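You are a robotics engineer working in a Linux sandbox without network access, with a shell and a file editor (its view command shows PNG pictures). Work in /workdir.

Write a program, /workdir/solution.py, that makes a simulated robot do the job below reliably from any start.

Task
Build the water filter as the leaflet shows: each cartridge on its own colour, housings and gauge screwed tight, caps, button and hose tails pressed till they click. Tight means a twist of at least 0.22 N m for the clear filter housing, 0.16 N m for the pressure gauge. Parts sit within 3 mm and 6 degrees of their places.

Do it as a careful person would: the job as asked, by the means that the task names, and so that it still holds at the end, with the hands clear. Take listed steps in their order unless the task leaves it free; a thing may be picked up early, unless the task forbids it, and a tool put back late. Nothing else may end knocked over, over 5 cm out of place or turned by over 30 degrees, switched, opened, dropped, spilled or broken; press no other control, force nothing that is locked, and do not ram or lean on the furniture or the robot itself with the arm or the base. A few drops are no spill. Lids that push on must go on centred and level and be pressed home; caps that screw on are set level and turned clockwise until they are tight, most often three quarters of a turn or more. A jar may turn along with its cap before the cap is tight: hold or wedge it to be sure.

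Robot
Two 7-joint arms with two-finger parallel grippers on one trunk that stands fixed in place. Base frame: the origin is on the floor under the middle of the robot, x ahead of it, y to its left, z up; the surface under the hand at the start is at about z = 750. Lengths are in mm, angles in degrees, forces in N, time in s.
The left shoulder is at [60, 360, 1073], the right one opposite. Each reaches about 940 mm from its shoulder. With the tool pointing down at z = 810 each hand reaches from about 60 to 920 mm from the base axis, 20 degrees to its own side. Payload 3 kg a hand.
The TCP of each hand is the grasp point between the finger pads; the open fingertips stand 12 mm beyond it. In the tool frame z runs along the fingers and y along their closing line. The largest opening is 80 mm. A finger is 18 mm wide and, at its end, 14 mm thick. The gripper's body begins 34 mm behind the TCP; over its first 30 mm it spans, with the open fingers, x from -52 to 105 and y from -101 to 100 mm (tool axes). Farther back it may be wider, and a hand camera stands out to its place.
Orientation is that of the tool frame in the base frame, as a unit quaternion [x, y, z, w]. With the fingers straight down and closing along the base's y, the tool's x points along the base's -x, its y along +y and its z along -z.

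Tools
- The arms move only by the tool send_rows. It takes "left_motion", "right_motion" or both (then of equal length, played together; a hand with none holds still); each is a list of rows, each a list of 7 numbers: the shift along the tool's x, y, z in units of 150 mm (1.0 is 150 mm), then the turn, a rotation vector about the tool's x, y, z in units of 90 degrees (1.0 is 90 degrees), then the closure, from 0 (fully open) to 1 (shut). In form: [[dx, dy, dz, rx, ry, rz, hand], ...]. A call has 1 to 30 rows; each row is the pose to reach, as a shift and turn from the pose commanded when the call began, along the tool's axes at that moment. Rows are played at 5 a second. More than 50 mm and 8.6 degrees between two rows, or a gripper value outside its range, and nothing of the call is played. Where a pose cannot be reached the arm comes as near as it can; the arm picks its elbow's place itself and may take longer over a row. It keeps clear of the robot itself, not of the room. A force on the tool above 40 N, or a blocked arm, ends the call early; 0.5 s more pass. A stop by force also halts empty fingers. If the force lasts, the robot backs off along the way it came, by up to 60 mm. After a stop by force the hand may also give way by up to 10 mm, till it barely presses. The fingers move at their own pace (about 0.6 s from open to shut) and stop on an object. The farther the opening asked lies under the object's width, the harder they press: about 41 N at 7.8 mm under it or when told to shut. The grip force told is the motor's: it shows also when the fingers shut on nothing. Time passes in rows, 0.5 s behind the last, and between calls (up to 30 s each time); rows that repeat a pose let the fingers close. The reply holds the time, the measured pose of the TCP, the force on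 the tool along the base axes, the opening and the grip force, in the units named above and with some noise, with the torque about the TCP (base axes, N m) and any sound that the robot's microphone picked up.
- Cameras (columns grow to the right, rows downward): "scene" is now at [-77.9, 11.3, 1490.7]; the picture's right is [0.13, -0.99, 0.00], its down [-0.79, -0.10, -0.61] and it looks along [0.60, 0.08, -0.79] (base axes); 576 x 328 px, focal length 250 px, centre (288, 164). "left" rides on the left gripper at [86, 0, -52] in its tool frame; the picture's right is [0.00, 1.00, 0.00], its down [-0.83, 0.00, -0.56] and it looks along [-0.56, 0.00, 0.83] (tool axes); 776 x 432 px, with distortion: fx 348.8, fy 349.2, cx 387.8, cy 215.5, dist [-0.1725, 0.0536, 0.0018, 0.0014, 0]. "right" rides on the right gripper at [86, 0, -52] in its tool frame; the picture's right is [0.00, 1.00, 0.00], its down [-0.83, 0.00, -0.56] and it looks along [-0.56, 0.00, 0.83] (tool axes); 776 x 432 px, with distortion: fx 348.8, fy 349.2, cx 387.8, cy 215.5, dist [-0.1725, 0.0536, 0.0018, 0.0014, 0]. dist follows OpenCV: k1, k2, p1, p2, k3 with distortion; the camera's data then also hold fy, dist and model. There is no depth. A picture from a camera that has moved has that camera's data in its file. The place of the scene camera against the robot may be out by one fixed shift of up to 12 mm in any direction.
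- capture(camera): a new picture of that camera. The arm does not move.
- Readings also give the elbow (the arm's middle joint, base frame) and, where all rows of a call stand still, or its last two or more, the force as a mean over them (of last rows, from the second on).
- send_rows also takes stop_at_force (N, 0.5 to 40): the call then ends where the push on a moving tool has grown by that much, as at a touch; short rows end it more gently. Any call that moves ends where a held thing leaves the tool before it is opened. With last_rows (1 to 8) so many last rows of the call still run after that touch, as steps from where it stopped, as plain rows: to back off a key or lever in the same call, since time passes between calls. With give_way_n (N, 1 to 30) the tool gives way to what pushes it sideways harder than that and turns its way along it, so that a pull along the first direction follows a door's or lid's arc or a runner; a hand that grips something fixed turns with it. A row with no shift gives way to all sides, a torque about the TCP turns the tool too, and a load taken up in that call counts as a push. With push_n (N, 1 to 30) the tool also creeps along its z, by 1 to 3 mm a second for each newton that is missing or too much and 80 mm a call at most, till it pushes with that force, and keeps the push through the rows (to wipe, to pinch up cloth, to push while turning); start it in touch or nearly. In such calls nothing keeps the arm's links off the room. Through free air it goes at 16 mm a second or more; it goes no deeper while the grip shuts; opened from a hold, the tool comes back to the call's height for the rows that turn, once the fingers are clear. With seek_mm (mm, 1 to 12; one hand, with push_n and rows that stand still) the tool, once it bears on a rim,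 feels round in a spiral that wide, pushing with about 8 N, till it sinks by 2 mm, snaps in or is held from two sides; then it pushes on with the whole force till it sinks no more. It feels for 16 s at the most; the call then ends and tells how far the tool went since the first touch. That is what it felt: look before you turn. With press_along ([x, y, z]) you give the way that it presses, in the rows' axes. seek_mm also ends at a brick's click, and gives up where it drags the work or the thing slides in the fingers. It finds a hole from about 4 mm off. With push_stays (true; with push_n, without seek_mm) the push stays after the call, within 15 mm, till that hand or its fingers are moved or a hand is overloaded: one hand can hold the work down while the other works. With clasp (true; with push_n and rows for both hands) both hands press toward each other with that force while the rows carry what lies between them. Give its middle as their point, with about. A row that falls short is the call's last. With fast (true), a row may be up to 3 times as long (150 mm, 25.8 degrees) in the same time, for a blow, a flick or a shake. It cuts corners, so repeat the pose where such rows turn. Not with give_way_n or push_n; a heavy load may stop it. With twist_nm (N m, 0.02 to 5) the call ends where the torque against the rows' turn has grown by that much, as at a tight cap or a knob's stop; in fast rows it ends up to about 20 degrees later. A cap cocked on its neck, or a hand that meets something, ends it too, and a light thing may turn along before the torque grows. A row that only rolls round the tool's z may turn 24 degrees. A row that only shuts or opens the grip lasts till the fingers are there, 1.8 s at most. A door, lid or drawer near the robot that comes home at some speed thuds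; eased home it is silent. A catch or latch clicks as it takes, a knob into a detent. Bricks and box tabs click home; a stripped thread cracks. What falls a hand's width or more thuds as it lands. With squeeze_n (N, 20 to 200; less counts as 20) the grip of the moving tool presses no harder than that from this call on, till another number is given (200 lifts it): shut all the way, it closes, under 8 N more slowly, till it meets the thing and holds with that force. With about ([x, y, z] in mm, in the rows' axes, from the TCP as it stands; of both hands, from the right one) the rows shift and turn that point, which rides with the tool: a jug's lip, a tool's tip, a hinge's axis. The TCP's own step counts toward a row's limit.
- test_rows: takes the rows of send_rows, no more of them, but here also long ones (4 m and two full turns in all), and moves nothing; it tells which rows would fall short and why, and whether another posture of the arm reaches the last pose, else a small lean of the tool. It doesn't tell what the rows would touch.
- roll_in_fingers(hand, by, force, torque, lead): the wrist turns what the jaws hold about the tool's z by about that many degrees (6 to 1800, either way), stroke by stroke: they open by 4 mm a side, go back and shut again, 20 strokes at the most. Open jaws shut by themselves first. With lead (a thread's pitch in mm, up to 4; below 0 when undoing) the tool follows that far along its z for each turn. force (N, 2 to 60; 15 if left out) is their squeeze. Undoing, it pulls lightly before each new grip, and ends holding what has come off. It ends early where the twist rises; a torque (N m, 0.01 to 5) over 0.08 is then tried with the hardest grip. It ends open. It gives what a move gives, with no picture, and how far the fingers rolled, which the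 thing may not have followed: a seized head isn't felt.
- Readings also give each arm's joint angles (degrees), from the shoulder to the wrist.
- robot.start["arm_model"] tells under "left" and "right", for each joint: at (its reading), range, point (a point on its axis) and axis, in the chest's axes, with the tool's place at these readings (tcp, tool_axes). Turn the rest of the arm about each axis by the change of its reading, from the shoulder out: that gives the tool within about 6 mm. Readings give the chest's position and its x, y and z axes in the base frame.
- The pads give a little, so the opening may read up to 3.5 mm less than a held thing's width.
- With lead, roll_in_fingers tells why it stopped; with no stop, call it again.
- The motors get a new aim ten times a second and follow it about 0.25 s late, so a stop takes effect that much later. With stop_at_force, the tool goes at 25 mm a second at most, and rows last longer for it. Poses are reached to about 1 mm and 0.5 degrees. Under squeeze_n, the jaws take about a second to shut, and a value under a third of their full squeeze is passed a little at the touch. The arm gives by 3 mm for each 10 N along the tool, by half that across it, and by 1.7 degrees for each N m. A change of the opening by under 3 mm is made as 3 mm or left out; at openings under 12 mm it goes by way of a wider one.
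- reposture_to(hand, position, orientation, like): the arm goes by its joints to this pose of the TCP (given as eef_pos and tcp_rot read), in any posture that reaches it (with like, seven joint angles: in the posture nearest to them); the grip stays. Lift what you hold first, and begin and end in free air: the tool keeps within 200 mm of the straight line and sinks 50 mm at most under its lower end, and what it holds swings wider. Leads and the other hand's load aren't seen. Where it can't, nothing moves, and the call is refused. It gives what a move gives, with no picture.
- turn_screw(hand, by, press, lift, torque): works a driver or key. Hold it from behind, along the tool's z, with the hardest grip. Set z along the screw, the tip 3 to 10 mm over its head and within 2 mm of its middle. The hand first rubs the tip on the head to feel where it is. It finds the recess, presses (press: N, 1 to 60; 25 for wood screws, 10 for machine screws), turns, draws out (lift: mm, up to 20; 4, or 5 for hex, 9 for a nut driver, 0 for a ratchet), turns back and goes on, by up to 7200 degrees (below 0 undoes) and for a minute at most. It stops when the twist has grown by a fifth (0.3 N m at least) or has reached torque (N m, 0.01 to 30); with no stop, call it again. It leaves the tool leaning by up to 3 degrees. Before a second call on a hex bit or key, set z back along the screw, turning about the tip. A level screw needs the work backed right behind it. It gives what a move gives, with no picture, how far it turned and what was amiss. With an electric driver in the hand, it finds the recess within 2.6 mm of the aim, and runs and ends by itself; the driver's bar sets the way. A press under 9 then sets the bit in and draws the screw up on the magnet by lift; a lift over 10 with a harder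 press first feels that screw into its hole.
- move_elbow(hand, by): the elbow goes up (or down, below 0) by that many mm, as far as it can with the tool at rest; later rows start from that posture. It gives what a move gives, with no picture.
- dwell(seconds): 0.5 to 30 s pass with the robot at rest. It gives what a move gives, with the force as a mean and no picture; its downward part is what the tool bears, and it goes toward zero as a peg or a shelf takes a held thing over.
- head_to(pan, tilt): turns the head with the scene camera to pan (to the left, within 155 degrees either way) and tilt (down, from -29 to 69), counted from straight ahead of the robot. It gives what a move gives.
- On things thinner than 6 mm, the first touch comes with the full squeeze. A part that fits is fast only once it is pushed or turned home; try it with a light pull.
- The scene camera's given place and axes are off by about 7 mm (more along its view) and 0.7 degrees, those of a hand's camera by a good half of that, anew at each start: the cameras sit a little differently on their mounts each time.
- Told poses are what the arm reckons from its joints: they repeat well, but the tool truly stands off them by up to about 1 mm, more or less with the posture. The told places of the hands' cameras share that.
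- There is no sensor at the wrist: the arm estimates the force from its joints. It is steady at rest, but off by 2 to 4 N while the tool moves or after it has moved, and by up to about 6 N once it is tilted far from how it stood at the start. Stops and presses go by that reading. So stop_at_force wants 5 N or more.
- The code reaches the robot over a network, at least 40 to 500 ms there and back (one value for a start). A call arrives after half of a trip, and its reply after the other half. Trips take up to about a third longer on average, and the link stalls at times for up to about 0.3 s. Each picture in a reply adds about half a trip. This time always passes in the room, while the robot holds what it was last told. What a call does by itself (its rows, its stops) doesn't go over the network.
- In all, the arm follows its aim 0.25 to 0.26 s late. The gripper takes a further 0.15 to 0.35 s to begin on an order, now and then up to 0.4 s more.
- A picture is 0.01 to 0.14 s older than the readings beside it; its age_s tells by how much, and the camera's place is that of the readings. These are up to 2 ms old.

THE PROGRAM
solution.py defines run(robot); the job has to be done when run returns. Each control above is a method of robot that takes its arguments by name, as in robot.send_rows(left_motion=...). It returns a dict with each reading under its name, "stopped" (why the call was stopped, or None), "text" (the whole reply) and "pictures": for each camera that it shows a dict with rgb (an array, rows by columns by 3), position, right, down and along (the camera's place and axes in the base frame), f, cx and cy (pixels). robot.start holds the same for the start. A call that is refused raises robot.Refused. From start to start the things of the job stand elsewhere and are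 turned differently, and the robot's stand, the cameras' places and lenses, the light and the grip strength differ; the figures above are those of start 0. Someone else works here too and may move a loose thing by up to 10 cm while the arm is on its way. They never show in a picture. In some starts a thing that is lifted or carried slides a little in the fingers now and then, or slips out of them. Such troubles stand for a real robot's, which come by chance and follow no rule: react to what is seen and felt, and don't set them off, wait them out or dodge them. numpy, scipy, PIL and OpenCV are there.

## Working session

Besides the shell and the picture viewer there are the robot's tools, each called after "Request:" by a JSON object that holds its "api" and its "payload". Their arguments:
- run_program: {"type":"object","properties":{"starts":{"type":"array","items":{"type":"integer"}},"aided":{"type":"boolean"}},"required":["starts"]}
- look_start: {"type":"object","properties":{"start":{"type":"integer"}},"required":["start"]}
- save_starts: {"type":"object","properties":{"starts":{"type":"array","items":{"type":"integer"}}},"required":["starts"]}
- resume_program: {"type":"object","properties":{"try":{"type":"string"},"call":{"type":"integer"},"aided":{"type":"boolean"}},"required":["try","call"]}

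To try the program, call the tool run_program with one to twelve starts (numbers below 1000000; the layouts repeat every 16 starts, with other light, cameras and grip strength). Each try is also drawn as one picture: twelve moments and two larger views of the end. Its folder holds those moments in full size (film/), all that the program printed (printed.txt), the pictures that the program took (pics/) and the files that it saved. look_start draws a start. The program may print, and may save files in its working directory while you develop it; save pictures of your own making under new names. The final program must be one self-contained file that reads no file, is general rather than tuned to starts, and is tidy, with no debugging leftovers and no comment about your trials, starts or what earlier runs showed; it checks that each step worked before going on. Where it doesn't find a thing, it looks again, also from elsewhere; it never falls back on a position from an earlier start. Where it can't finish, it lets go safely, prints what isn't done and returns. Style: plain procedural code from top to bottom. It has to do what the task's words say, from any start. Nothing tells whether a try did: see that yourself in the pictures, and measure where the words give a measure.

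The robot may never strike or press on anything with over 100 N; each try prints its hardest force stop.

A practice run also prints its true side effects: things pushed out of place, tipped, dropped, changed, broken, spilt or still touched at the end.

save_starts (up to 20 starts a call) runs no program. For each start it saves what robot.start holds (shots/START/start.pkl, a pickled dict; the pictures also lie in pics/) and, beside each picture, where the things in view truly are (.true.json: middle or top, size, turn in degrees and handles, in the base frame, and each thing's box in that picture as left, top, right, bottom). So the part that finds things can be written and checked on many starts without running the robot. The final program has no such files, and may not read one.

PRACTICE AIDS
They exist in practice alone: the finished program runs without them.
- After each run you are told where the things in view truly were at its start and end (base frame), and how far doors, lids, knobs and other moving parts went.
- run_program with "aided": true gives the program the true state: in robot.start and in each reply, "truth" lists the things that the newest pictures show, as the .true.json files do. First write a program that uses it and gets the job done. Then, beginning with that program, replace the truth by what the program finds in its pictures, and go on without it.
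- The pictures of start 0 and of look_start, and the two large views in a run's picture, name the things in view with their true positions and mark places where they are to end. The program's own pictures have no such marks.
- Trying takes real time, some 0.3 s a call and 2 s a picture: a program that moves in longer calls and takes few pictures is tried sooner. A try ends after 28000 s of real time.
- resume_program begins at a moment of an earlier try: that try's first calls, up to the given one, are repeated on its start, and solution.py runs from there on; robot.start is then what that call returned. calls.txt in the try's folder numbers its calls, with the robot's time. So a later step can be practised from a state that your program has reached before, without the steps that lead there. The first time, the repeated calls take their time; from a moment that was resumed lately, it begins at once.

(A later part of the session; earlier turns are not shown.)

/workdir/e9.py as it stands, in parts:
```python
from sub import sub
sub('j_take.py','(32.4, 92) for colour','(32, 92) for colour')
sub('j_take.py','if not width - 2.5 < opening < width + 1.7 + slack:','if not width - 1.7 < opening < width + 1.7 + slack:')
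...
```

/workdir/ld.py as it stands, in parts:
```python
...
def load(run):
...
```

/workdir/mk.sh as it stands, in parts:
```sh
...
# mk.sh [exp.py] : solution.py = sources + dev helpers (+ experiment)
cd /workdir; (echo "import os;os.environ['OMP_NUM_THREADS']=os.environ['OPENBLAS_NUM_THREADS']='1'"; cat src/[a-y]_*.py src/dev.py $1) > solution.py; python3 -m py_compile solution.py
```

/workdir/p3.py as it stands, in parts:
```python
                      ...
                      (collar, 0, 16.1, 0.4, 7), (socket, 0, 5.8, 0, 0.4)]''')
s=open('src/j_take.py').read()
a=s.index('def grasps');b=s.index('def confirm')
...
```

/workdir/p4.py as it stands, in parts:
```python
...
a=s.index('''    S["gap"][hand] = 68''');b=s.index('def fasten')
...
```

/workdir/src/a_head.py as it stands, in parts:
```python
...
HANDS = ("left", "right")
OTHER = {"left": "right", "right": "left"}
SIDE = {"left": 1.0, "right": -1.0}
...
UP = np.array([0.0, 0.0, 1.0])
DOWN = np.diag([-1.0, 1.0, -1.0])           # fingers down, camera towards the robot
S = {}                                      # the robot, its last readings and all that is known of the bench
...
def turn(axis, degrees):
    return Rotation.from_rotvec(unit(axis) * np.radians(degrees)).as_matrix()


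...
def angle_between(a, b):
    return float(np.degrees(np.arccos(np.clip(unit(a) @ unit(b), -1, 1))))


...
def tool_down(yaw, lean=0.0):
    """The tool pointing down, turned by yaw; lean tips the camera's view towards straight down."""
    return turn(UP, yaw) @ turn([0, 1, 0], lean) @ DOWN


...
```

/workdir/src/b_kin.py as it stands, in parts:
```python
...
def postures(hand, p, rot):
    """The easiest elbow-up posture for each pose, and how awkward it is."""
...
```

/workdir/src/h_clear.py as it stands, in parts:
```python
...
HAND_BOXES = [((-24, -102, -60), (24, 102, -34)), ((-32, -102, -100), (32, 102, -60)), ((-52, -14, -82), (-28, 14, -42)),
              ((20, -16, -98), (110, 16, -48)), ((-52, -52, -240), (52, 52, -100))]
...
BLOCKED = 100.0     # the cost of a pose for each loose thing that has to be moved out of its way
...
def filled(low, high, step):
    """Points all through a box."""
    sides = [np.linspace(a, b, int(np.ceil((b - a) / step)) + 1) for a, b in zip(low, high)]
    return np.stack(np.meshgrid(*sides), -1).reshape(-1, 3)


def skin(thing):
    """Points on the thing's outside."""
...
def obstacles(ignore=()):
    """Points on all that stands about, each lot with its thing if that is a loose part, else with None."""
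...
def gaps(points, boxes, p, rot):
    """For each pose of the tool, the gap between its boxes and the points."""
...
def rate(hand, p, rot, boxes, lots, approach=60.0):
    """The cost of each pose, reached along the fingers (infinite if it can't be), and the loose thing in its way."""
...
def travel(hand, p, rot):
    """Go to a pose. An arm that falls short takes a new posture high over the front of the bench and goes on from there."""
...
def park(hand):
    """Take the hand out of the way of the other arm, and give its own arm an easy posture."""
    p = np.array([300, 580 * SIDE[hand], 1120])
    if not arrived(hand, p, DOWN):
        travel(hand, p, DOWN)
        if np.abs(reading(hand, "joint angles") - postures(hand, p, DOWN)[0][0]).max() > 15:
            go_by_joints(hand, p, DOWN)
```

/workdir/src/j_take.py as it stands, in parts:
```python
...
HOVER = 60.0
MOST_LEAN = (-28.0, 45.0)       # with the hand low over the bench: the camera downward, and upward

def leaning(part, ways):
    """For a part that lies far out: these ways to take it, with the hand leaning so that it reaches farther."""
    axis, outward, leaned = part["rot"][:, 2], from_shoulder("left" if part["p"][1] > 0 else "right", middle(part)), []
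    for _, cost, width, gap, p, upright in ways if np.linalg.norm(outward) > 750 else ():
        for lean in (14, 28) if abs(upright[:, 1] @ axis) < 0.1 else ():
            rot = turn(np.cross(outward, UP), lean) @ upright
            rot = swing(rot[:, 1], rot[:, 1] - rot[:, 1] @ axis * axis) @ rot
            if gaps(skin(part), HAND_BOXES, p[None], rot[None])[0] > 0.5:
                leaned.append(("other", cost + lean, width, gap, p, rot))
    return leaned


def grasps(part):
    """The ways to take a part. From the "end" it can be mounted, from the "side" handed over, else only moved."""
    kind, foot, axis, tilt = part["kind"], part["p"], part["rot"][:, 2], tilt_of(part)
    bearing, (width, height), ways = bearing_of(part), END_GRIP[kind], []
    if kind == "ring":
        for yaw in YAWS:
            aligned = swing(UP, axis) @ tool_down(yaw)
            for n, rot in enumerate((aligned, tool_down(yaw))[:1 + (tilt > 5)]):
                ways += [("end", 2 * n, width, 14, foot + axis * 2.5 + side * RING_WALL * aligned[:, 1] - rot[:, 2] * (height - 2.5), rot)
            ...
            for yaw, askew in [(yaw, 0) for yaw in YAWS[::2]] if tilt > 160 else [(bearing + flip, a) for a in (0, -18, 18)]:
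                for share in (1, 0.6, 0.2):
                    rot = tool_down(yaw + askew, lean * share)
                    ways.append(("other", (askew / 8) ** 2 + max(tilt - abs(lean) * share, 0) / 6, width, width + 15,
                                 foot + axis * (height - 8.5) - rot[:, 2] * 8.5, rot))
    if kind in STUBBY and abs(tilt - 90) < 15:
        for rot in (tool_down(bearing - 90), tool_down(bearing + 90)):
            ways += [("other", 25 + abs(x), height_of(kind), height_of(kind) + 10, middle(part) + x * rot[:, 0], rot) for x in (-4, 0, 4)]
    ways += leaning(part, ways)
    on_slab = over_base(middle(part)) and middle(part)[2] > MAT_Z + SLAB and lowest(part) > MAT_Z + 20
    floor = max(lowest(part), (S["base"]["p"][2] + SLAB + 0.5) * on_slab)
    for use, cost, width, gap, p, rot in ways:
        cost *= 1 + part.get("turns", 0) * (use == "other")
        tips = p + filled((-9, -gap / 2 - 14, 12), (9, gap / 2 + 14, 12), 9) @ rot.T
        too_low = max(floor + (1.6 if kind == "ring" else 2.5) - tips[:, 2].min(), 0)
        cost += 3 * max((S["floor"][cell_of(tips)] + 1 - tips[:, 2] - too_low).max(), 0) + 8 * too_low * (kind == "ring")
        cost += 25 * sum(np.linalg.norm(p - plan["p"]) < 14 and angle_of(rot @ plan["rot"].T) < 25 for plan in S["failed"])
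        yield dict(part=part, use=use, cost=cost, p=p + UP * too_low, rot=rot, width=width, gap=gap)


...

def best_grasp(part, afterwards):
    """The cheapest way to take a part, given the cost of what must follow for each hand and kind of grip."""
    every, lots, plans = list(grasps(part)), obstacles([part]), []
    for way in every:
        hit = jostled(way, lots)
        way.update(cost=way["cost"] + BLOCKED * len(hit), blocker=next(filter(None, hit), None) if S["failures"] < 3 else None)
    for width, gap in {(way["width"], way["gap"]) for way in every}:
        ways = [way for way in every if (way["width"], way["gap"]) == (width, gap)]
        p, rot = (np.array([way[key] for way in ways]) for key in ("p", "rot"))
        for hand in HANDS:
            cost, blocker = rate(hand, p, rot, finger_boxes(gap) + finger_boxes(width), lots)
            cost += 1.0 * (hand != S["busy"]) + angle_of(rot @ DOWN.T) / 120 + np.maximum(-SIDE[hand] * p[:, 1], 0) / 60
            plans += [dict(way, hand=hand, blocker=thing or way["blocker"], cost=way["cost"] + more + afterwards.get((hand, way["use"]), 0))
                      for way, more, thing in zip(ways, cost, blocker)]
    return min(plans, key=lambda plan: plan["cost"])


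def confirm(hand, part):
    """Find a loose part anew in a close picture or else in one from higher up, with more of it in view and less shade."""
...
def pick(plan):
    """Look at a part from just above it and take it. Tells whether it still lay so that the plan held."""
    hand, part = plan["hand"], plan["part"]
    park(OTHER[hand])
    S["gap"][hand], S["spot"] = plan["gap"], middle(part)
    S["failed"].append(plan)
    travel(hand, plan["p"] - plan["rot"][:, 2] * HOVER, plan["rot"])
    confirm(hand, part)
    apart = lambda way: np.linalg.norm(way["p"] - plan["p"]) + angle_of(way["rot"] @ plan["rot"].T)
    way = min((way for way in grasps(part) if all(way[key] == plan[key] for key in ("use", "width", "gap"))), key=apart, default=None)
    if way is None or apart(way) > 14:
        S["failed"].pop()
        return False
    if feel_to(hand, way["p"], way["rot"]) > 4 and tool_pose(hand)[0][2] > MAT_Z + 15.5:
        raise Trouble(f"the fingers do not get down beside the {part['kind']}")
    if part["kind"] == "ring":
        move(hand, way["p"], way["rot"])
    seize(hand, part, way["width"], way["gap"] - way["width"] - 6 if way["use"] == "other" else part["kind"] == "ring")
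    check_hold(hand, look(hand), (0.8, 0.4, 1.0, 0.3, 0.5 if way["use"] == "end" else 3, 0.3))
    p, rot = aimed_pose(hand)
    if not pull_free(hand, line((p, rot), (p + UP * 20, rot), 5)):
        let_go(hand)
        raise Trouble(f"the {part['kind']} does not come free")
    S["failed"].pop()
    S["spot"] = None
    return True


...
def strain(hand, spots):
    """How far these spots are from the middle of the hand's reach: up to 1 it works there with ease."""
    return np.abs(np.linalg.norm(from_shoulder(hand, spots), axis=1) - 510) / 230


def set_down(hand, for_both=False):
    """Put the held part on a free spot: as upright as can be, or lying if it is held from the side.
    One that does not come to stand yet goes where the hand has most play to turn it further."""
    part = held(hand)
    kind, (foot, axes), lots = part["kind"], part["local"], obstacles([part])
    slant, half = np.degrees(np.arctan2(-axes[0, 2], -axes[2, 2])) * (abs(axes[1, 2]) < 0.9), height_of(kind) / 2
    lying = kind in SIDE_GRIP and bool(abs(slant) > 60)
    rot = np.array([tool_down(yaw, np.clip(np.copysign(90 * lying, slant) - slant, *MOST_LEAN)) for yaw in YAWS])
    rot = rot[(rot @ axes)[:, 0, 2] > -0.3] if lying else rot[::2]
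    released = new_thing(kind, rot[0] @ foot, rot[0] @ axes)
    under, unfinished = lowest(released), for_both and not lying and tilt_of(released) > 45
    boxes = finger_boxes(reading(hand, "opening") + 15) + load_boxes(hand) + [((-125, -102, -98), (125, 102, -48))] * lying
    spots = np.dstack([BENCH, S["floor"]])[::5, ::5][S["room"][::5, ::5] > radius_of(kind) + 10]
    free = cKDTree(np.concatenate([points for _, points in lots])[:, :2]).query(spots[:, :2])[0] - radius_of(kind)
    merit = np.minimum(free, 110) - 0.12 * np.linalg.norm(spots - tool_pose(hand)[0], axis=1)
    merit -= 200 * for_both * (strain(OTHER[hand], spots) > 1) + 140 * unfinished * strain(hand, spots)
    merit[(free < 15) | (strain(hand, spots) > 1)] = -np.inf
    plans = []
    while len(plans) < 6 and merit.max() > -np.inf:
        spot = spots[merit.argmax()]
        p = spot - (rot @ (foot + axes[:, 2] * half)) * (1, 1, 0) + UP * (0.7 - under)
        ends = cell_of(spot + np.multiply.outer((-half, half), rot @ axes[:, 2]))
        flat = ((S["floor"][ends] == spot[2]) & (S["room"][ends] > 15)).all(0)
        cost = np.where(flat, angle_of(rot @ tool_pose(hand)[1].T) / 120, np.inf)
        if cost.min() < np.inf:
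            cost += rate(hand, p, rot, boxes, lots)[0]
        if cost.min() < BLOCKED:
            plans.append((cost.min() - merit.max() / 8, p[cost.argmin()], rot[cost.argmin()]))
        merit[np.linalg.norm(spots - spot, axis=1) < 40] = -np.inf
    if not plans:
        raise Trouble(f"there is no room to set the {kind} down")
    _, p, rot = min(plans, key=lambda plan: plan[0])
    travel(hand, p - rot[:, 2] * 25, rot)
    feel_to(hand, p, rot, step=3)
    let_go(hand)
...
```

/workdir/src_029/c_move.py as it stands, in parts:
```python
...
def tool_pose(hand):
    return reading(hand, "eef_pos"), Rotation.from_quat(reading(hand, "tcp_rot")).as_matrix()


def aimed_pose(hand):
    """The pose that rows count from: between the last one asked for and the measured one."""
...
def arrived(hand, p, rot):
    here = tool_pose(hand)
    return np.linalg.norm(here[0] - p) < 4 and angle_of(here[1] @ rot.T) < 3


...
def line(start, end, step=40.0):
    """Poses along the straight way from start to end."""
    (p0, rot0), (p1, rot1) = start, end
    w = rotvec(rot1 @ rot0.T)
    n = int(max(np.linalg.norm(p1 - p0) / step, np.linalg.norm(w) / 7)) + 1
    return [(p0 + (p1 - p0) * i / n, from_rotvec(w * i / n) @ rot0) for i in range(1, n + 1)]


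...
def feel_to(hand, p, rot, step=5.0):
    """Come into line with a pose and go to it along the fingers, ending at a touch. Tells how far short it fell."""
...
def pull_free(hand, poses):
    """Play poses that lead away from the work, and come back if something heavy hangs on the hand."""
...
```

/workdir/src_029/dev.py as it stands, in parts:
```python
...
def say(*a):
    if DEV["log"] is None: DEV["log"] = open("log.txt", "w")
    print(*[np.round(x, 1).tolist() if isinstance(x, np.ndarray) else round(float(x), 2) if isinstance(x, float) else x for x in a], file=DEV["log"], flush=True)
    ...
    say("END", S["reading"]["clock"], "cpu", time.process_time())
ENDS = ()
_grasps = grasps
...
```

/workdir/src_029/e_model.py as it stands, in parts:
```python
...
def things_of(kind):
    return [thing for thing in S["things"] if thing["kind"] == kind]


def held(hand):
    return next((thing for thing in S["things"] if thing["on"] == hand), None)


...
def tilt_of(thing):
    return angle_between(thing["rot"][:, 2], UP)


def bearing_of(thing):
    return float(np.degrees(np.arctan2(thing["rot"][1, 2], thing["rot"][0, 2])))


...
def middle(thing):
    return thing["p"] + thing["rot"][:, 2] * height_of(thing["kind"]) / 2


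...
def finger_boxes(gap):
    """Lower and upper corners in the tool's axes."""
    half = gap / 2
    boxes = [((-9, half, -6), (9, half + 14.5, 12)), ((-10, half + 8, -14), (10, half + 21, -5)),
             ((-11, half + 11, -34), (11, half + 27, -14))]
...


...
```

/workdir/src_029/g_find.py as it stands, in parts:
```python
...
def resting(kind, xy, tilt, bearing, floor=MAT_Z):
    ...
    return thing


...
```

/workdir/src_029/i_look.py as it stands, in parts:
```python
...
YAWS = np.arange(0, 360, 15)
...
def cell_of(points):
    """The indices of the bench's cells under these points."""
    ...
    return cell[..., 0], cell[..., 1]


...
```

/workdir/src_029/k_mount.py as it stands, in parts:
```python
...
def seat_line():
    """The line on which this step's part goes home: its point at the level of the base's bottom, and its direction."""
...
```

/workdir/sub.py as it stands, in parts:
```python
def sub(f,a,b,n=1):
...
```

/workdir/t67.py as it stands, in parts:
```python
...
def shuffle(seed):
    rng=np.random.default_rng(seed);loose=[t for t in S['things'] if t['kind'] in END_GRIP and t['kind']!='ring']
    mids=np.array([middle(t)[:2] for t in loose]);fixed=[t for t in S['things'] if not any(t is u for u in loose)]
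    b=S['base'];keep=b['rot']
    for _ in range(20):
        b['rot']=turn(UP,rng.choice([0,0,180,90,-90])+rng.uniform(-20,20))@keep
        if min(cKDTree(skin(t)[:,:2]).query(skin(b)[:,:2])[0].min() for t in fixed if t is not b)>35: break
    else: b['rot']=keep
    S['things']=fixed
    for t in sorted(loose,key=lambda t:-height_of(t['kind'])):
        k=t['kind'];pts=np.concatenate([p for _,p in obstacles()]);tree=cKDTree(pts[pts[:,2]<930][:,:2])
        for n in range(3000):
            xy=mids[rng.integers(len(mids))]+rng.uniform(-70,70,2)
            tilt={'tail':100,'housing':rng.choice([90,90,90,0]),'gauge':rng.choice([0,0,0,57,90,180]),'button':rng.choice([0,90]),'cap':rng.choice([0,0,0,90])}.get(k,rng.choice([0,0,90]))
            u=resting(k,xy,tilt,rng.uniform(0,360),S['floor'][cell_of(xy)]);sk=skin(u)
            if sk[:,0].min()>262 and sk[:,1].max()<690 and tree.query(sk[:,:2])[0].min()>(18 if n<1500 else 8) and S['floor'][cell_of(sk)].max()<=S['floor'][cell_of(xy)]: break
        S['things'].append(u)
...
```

View /workdir/v/a.png

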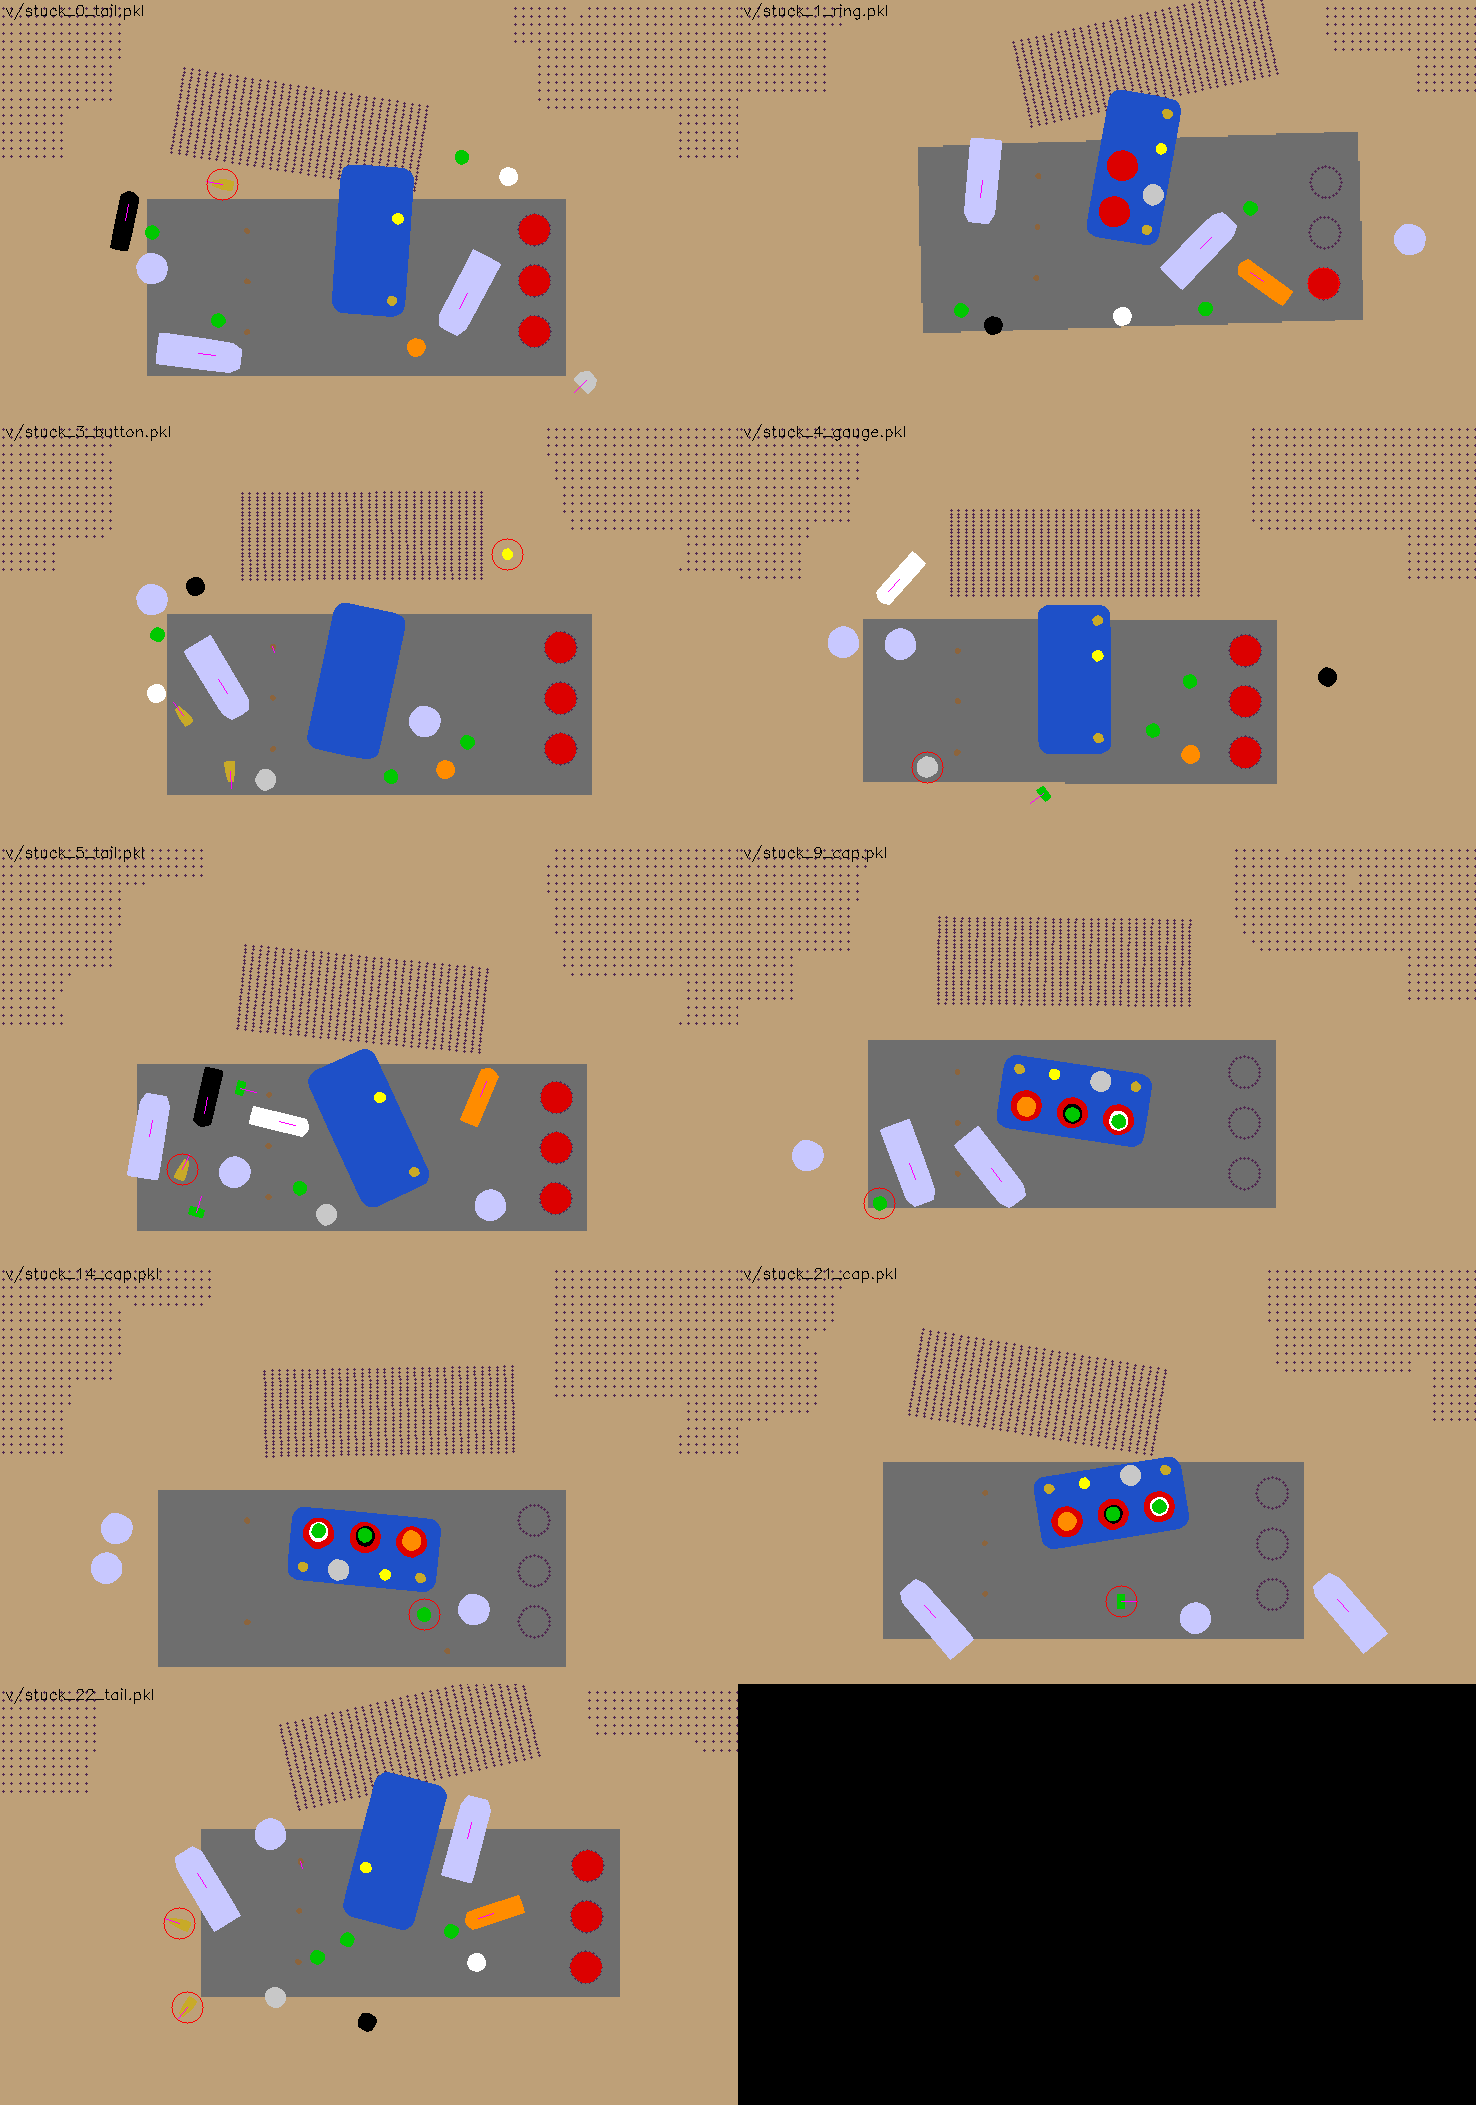

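```bash
cd /workdir && cat > t69.py <<'E'
from ld import *
S.update(pickle.load(open('v/stuck_4_gauge.pkl','rb')))
print(S['arms']['left']['range'].round().tolist())
g=things_of('gauge')[0];print(g['p'],[ (t['kind'],t['p'].round()) for t in S['things'] if np.linalg.norm(t['p']-g['p'])<150])
rot=np.array([tool_down(y) for y in YAWS])
for h in HANDS:
    p=np.tile(g['p']+UP*26,(24,1));q,a=postures(h,p,rot);print(h,a.round().min(),q[a.argmin()].round(),rate(h,p,rot,[],[])[0].min().round())
    lots=obstacles([g])
    for t,P in lots:
        c=rate(h,p,rot,finger_boxes(52),[(t,P)])[0].min()
        if c>60 and h=='left': print('   ',t and t['kind'],len(P),P.mean(0).round(),c)
print('x\\y',*[f'{y:4d}' for y in range(100,701,50)])
for x in range(240,500,40):
    row=[]
    for y in range(100,701,50):
        p=np.tile([x,y,775.],(24,1));row.append(min(min(rate(h,p,rot,[],[])[0].min() for h in HANDS),999))
    print(x,*[f'{c:4.0f}' for c in row])
E
python3 t69.py
```

```text
[[-164.0, 164.0], [-99.0, 99.0], [-164.0, 164.0], [6.0, 174.0], [-164.0, 164.0], [-33.0, 179.0], [-209.0, 119.0]]
[371.29 377.63 757.  ] [('pin', array([492., 323., 758.])), ('pin', array([397., 324., 758.])), ('gauge', array([371., 378., 757.]))]
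left 9.0 [ 22.  11. -14. 167.  42.   4.  87.] inf
    None 1425 [530. 114. 791.] inf
    ring 63 [ 490. -201.  773.] inf
    ring 63 [ 398. -200.  773.] inf
    ring 63 [ 583. -200.  773.] inf
    None 30 [583. 322. 764.] inf
    None 30 [491. 322. 763.] inf
    None 30 [398. 323. 763.] inf
    housing 425 [598. 530. 825.] inf
    housing 425 [595. 427. 832.] inf
    orange 316 [ 394. -102.  809.] inf
    black 316 [ 535. -350.  802.] inf
    white 316 [713. 428. 766.] inf
    None 175 [424.  66. 809.] inf
    None 175 [638.  68. 809.] inf
    None 75 [573.  67. 795.] inf
    cap 86 [323. 165. 763.] inf
    cap 86 [438. -33. 763.] inf
    cap 86 [ 527. -100.  763.] inf
    None 816 [760. 109. 888.] inf
    None 1301 [873. -56. 864.] inf
    None 24 [ 490. -201.  764.] inf
    None 24 [ 398. -200.  764.] inf
    None 24 [ 583. -200.  764.] inf
right inf [67. 77. -1. 35.  1. 67. 67.] inf
x\y  100  150  200  250  300  350  400  450  500  550  600  650  700
240    0    0    0   40   40   45   55  999  999  999  999    8    3
280    0    0    0    0    0    5   19  999  999  999   10    5    2
320    0    0    0    0    0    5  999  999  999   10    6    3    1
360    0    0    0    0    0    5  999  999    9    6    3    1    0
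400    0    0    0    0    1    8    8    7    5    3    1    0    0
440    0    0    0    0    1    4    4    3    2    1    0    0    0
480    0    0    0    0    1    1    1    1    0    0    0    0    0
```

```bash
cd /workdir && python3 - <<'E'
from sub import sub
s=open('src/j_take.py').read()
a=s.index('def leaning(part, ways):');b=s.index('def grasps(part):')
s=s[:a]+'''def leaned(part, ways):
    """These ways to take a part with the hand leaning: for places too far, too near or too cramped to come straight down."""
    axis, points, rolls = part["rot"][:, 2], skin(part), (-24, -12, 0, 12, 24) if tilt_of(part) > 50 else (0,)
    for _, cost, width, gap, p, straight in ways:
        for pitch in (-28, -14, 0, 14, 28) if abs(straight[:, 1] @ axis) < 0.1 else ():
            for roll in rolls:
                rot = turn(axis, roll) @ turn(straight[:, 1], pitch) @ straight
                if gaps(points, HAND_BOXES, p[None], rot[None])[0] > 0.5:
                    yield "other", cost + np.hypot(pitch, roll), width, gap, p, rot


'''+s[b:]
open('src/j_take.py','w').write(s)
sub('j_take.py','def grasps(part):','def grasps(part, leaning):')
sub('j_take.py','''    ways += leaning(part, ways)
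''','')
sub('j_take.py','''    for use, cost, width, gap, p, rot in ways:
        cost *=''','''    for use, cost, width, gap, p, rot in leaned(part, ways) if leaning else ways:
        cost *=''')
sub('j_take.py','rot=rot, width=width, gap=gap)','rot=rot, width=width, gap=gap, leaning=leaning)')
sub('j_take.py','def best_grasp(part, afterwards):','def best_grasp(part, afterwards, leaning=False):')
sub('j_take.py','list(grasps(part)), obstacles([part]), []','list(grasps(part, leaning)), obstacles([part]), []')
sub('j_take.py','''    return min(plans, key=lambda plan: plan["cost"])


def confirm''','''    best = min(plans, key=lambda plan: plan["cost"], default=dict(part=part, cost=np.inf, blocker=None))
    return best if best["cost"] < np.inf or leaning else min(best, best_grasp(part, afterwards, True), key=lambda plan: plan["cost"])


def confirm''')
sub('j_take.py','''    way = min((way for way in grasps(part) if all(way[key] == plan[key] for key in ("use", "width", "gap"))), key=apart, default=None)
''','''    alike = (way for way in grasps(part, plan["leaning"]) if all(way[key] == plan[key] for key in ("use", "width", "gap")))
    way = min(alike, key=apart, default=None)
''')
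sub('j_take.py','''    merit[(free < 15) | (strain(hand, spots) > 1)] = -np.inf
    plans = []
''','''    if kind != S["step"][0]:
        for place in [tool_pose(hand)[0], seat_line()[0]] + [middle(other) for other in things_of(S["step"][0]) if not other["on"]]:
            merit -= 200 * (np.linalg.norm((spots - place)[:, :2], axis=1) < 170)
    merit[(free < 15) | (strain(hand, spots) > 1)] = -np.inf
    plans, further = [], np.array([tool_down(bearing_of(dict(rot=one @ axes)), MOST_LEAN[1]) for one in rot])
''')
sub('j_take.py','''            cost += rate(hand, p, rot, boxes, lots)[0]
''','''            cost += rate(hand, p, rot, boxes, lots)[0] + (np.minimum(rate(hand, p, further, [], lots)[0], 50) if unfinished else 0)
''')
sub('j_take.py','''    One that does not come to stand yet goes where the hand has most play to turn it further."""''',
'''    One that does not come to stand yet goes where the hand can turn it further, and one that was in the way goes well aside."""''')
d=open('src/dev.py').read();d=d[:d.index('ENDS = ()')];open('src/dev.py','w').write(d)
t=open('t67.py').read()
t=t.replace("if min(cKDTree(skin(t)[:,:2]).query(skin(b)[:,:2])[0].min() for t in fixed if t is not b)>35: break",
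 "leaf=np.concatenate([p+filled((*lo[:2],hi[2]),hi,14)@r.T for _,p,r,lo,hi in S['leaflet']])\n        if min(cKDTree(P[:,:2]).query(skin(b)[:,:2])[0].min() for P in [skin(t) for t in fixed if t is not b]+[leaf])>35: break")
open('t67.py','w').write(t)
E
sed -i 's/^def best_grasp(part, afterwards, leaning=False):/&/' src/j_take.py; ./mk.sh; python3 t68.py 0 3 4 9
```

```text
v/stuck_0_tail.pkl ('tail', 'out') mounts {'left': (14, None), 'right': (13, None)} 
   part [665. 317. 758.] tilt 100 bearing 81 turns None: left other 27 blocker None
v/stuck_3_button.pkl ('button', 'button') mounts {'left': (0, None), 'right': (0, None)} 
   part [ 758. -201.  758.] tilt 0 bearing 0 turns None: right other 21 blocker None
v/stuck_4_gauge.pkl ('gauge', 'gauge') mounts {'left': (3, None), 'right': (4, None)} 
   part [371. 378. 772.] tilt 0 bearing 0 turns None: left other 20 blocker None
v/stuck_9_cap.pkl ('cap', 'orange') mounts {'left': (0, None), 'right': (0, None)} 
   part [343. 464. 764.] tilt 0 bearing 0 turns None: left other 24 blocker None
```

```bash
cd /workdir && python3 - <<'E'
from sub import sub
sub('j_take.py','''    best = min(plans, key=lambda plan: plan["cost"], default=dict(part=part, cost=np.inf, blocker=None))
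    return best if best["cost"] < np.inf or leaning else min(best, best_grasp(part, afterwards, True), key=lambda plan: plan["cost"])
''','''    best = min(plans, key=lambda plan: plan["cost"], default=None)
    return best if leaning or best["cost"] < np.inf else best_grasp(part, afterwards, True) or best
''')
E
./mk.sh; rm -f v/stuck_*
(FIRST=1 nohup python3 t67.py 0 47 > v/shuf.txt 2>&1 &); sleep 575; cut -c1-30 v/shuf.txt | awk '{print $1,$3}' | tr '\n' ';'
```

```text
1 ok;0 ok;2 ok;3 ok;4 ok;5 ok;6 ok;7 ok;8 ok;9 ok;10 ok;11 ok;12 ok;13 ok;14 ok;16 BAD;
```

```bash
sleep 578; cd /workdir; cut -c1-30 v/shuf.txt | awk '{print $1,$3}' | tr '\n' ';'
```

```text
1 ok;0 ok;2 ok;3 ok;4 ok;5 ok;6 ok;7 ok;8 ok;9 ok;10 ok;11 ok;12 ok;13 ok;14 ok;16 BAD;15 ok;17 ok;18 ok;19 ok;20 ok;21 ok;22 ok;23 ok;24 ok;25 ok;26 ok;27 ok;28 ok;29 ok;30 ok;31 ok;32 ok;
```

```bash
sleep 480; cd /workdir; cut -c1-30 v/shuf.txt | awk '{print $1,$3}' | tr '\n' ';'; echo; grep BAD v/shuf.txt | sed -E 's/(SHORT\[[^]]*\])\[[^]]*\]/\1/g' | awk '{n=length($0); print substr($0,1,28), "...", substr($0, n>330?n-300:29)}'
```

```text
1 ok;0 ok;2 ok;3 ok;4 ok;5 ok;6 ok;7 ok;8 ok;9 ok;10 ok;11 ok;12 ok;13 ok;14 ok;16 BAD;15 ok;17 ok;18 ok;19 ok;20 ok;21 ok;22 ok;23 ok;24 ok;25 ok;26 ok;27 ok;28 ok;29 ok;30 ok;31 ok;32 ok;33 ok;34 ok;35 ok;36 ok;37 ok;38 ok;39 ok;40 ok;41 ok;42 ok;43 ok;44 ok;45 ok;
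16 L4 BAD staged 2 cpu 48 ho ... 9 ring:Re8 ring:Re10 white:Re5 black:Le6 orange:Le0 cap:Re1 cap:Re4 cap:Le5 housing:Re5 housing:Rs12 housing:Ls28 SHORT[469. 571. 838.] SHORT[ 469.  571. 1040.] SHORT[ 469.  571. 1040.] SHORT[ 469.  571. 1022.] SHORT[471. 562. 946.] TROUBLE(the left hand does not get to [469. 571. 838.]) housing:Ls28
```

```bash
cd /workdir; pkill -f t67.py
cat >> src/dev.py <<'E'
LEAN = {277: 20, 279: 11, 282: 20}
PROBE = (275,)
def start_number(): return int(os.getcwd().split("start")[-1].split("_")[0]) if "start" in os.getcwd() else -1
_leaned, _best_grasp, _set_down, _install = leaned, best_grasp, set_down, install
def leaned(part, ways):
    least = LEAN.get(start_number(), -1) if not part.get("tested") else -1
    return [way for way in _leaned(part, ways) if angle_between(way[5][:, 2], -UP) > least]
def best_grasp(part, afterwards, leaning=False):
    if start_number() in LEAN and not part.get("tested") and not leaning:
        plan = _best_grasp(part, {}, True)
        if plan and plan["cost"] < BLOCKED: return dict(plan, cost=plan["cost"] / 100)
    return _best_grasp(part, afterwards, leaning)
def set_down(hand, for_both=False):
    held(hand)["tested"] = True; _set_down(hand, for_both)
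def install(kind):
    if start_number() not in PROBE: return _install(kind)
    if kind != "button": return
    for xy in [(343, 464), (371, 400), (300, 470), (280, 530), (260, 440), (340, -460), (370, -410), (290, -500), (850, 420), (860, -330), (900, 480)]:
        for k, tilt, b in (("cap", 0, 0), ("tail", 100, 70)):
            part = resting(k, np.array(xy, float), tilt, b, S["floor"][cell_of(np.array(xy, float))]); part["p"][2] += 4
            plan = best_grasp(part, {}); h = plan["hand"]
            say("PROBE", xy, k, h, plan["use"], plan["leaning"], plan["cost"], plan["rot"][:, 2] * 100)
            if plan["cost"] >= BLOCKED: continue
            try:
                park(OTHER[h]); S["gap"][h] = plan["gap"]; travel(h, plan["p"] - plan["rot"][:, 2] * HOVER, plan["rot"])
                feel_to(h, plan["p"], plan["rot"]); say("PROBE arrived", arrived(h, plan["p"], plan["rot"]))
                p, rot = aimed_pose(h); pull_free(h, line((p, rot), (p + UP * 20, rot), 5))
                travel(h, np.array([480, 250 * SIDE[h], 1000]), DOWN)
            except Trouble as e: say("PROBE TROUBLE", e)
E
./mk.sh && rm -rf src_030 && cp -r src src_030
```

```text
(no output)
```

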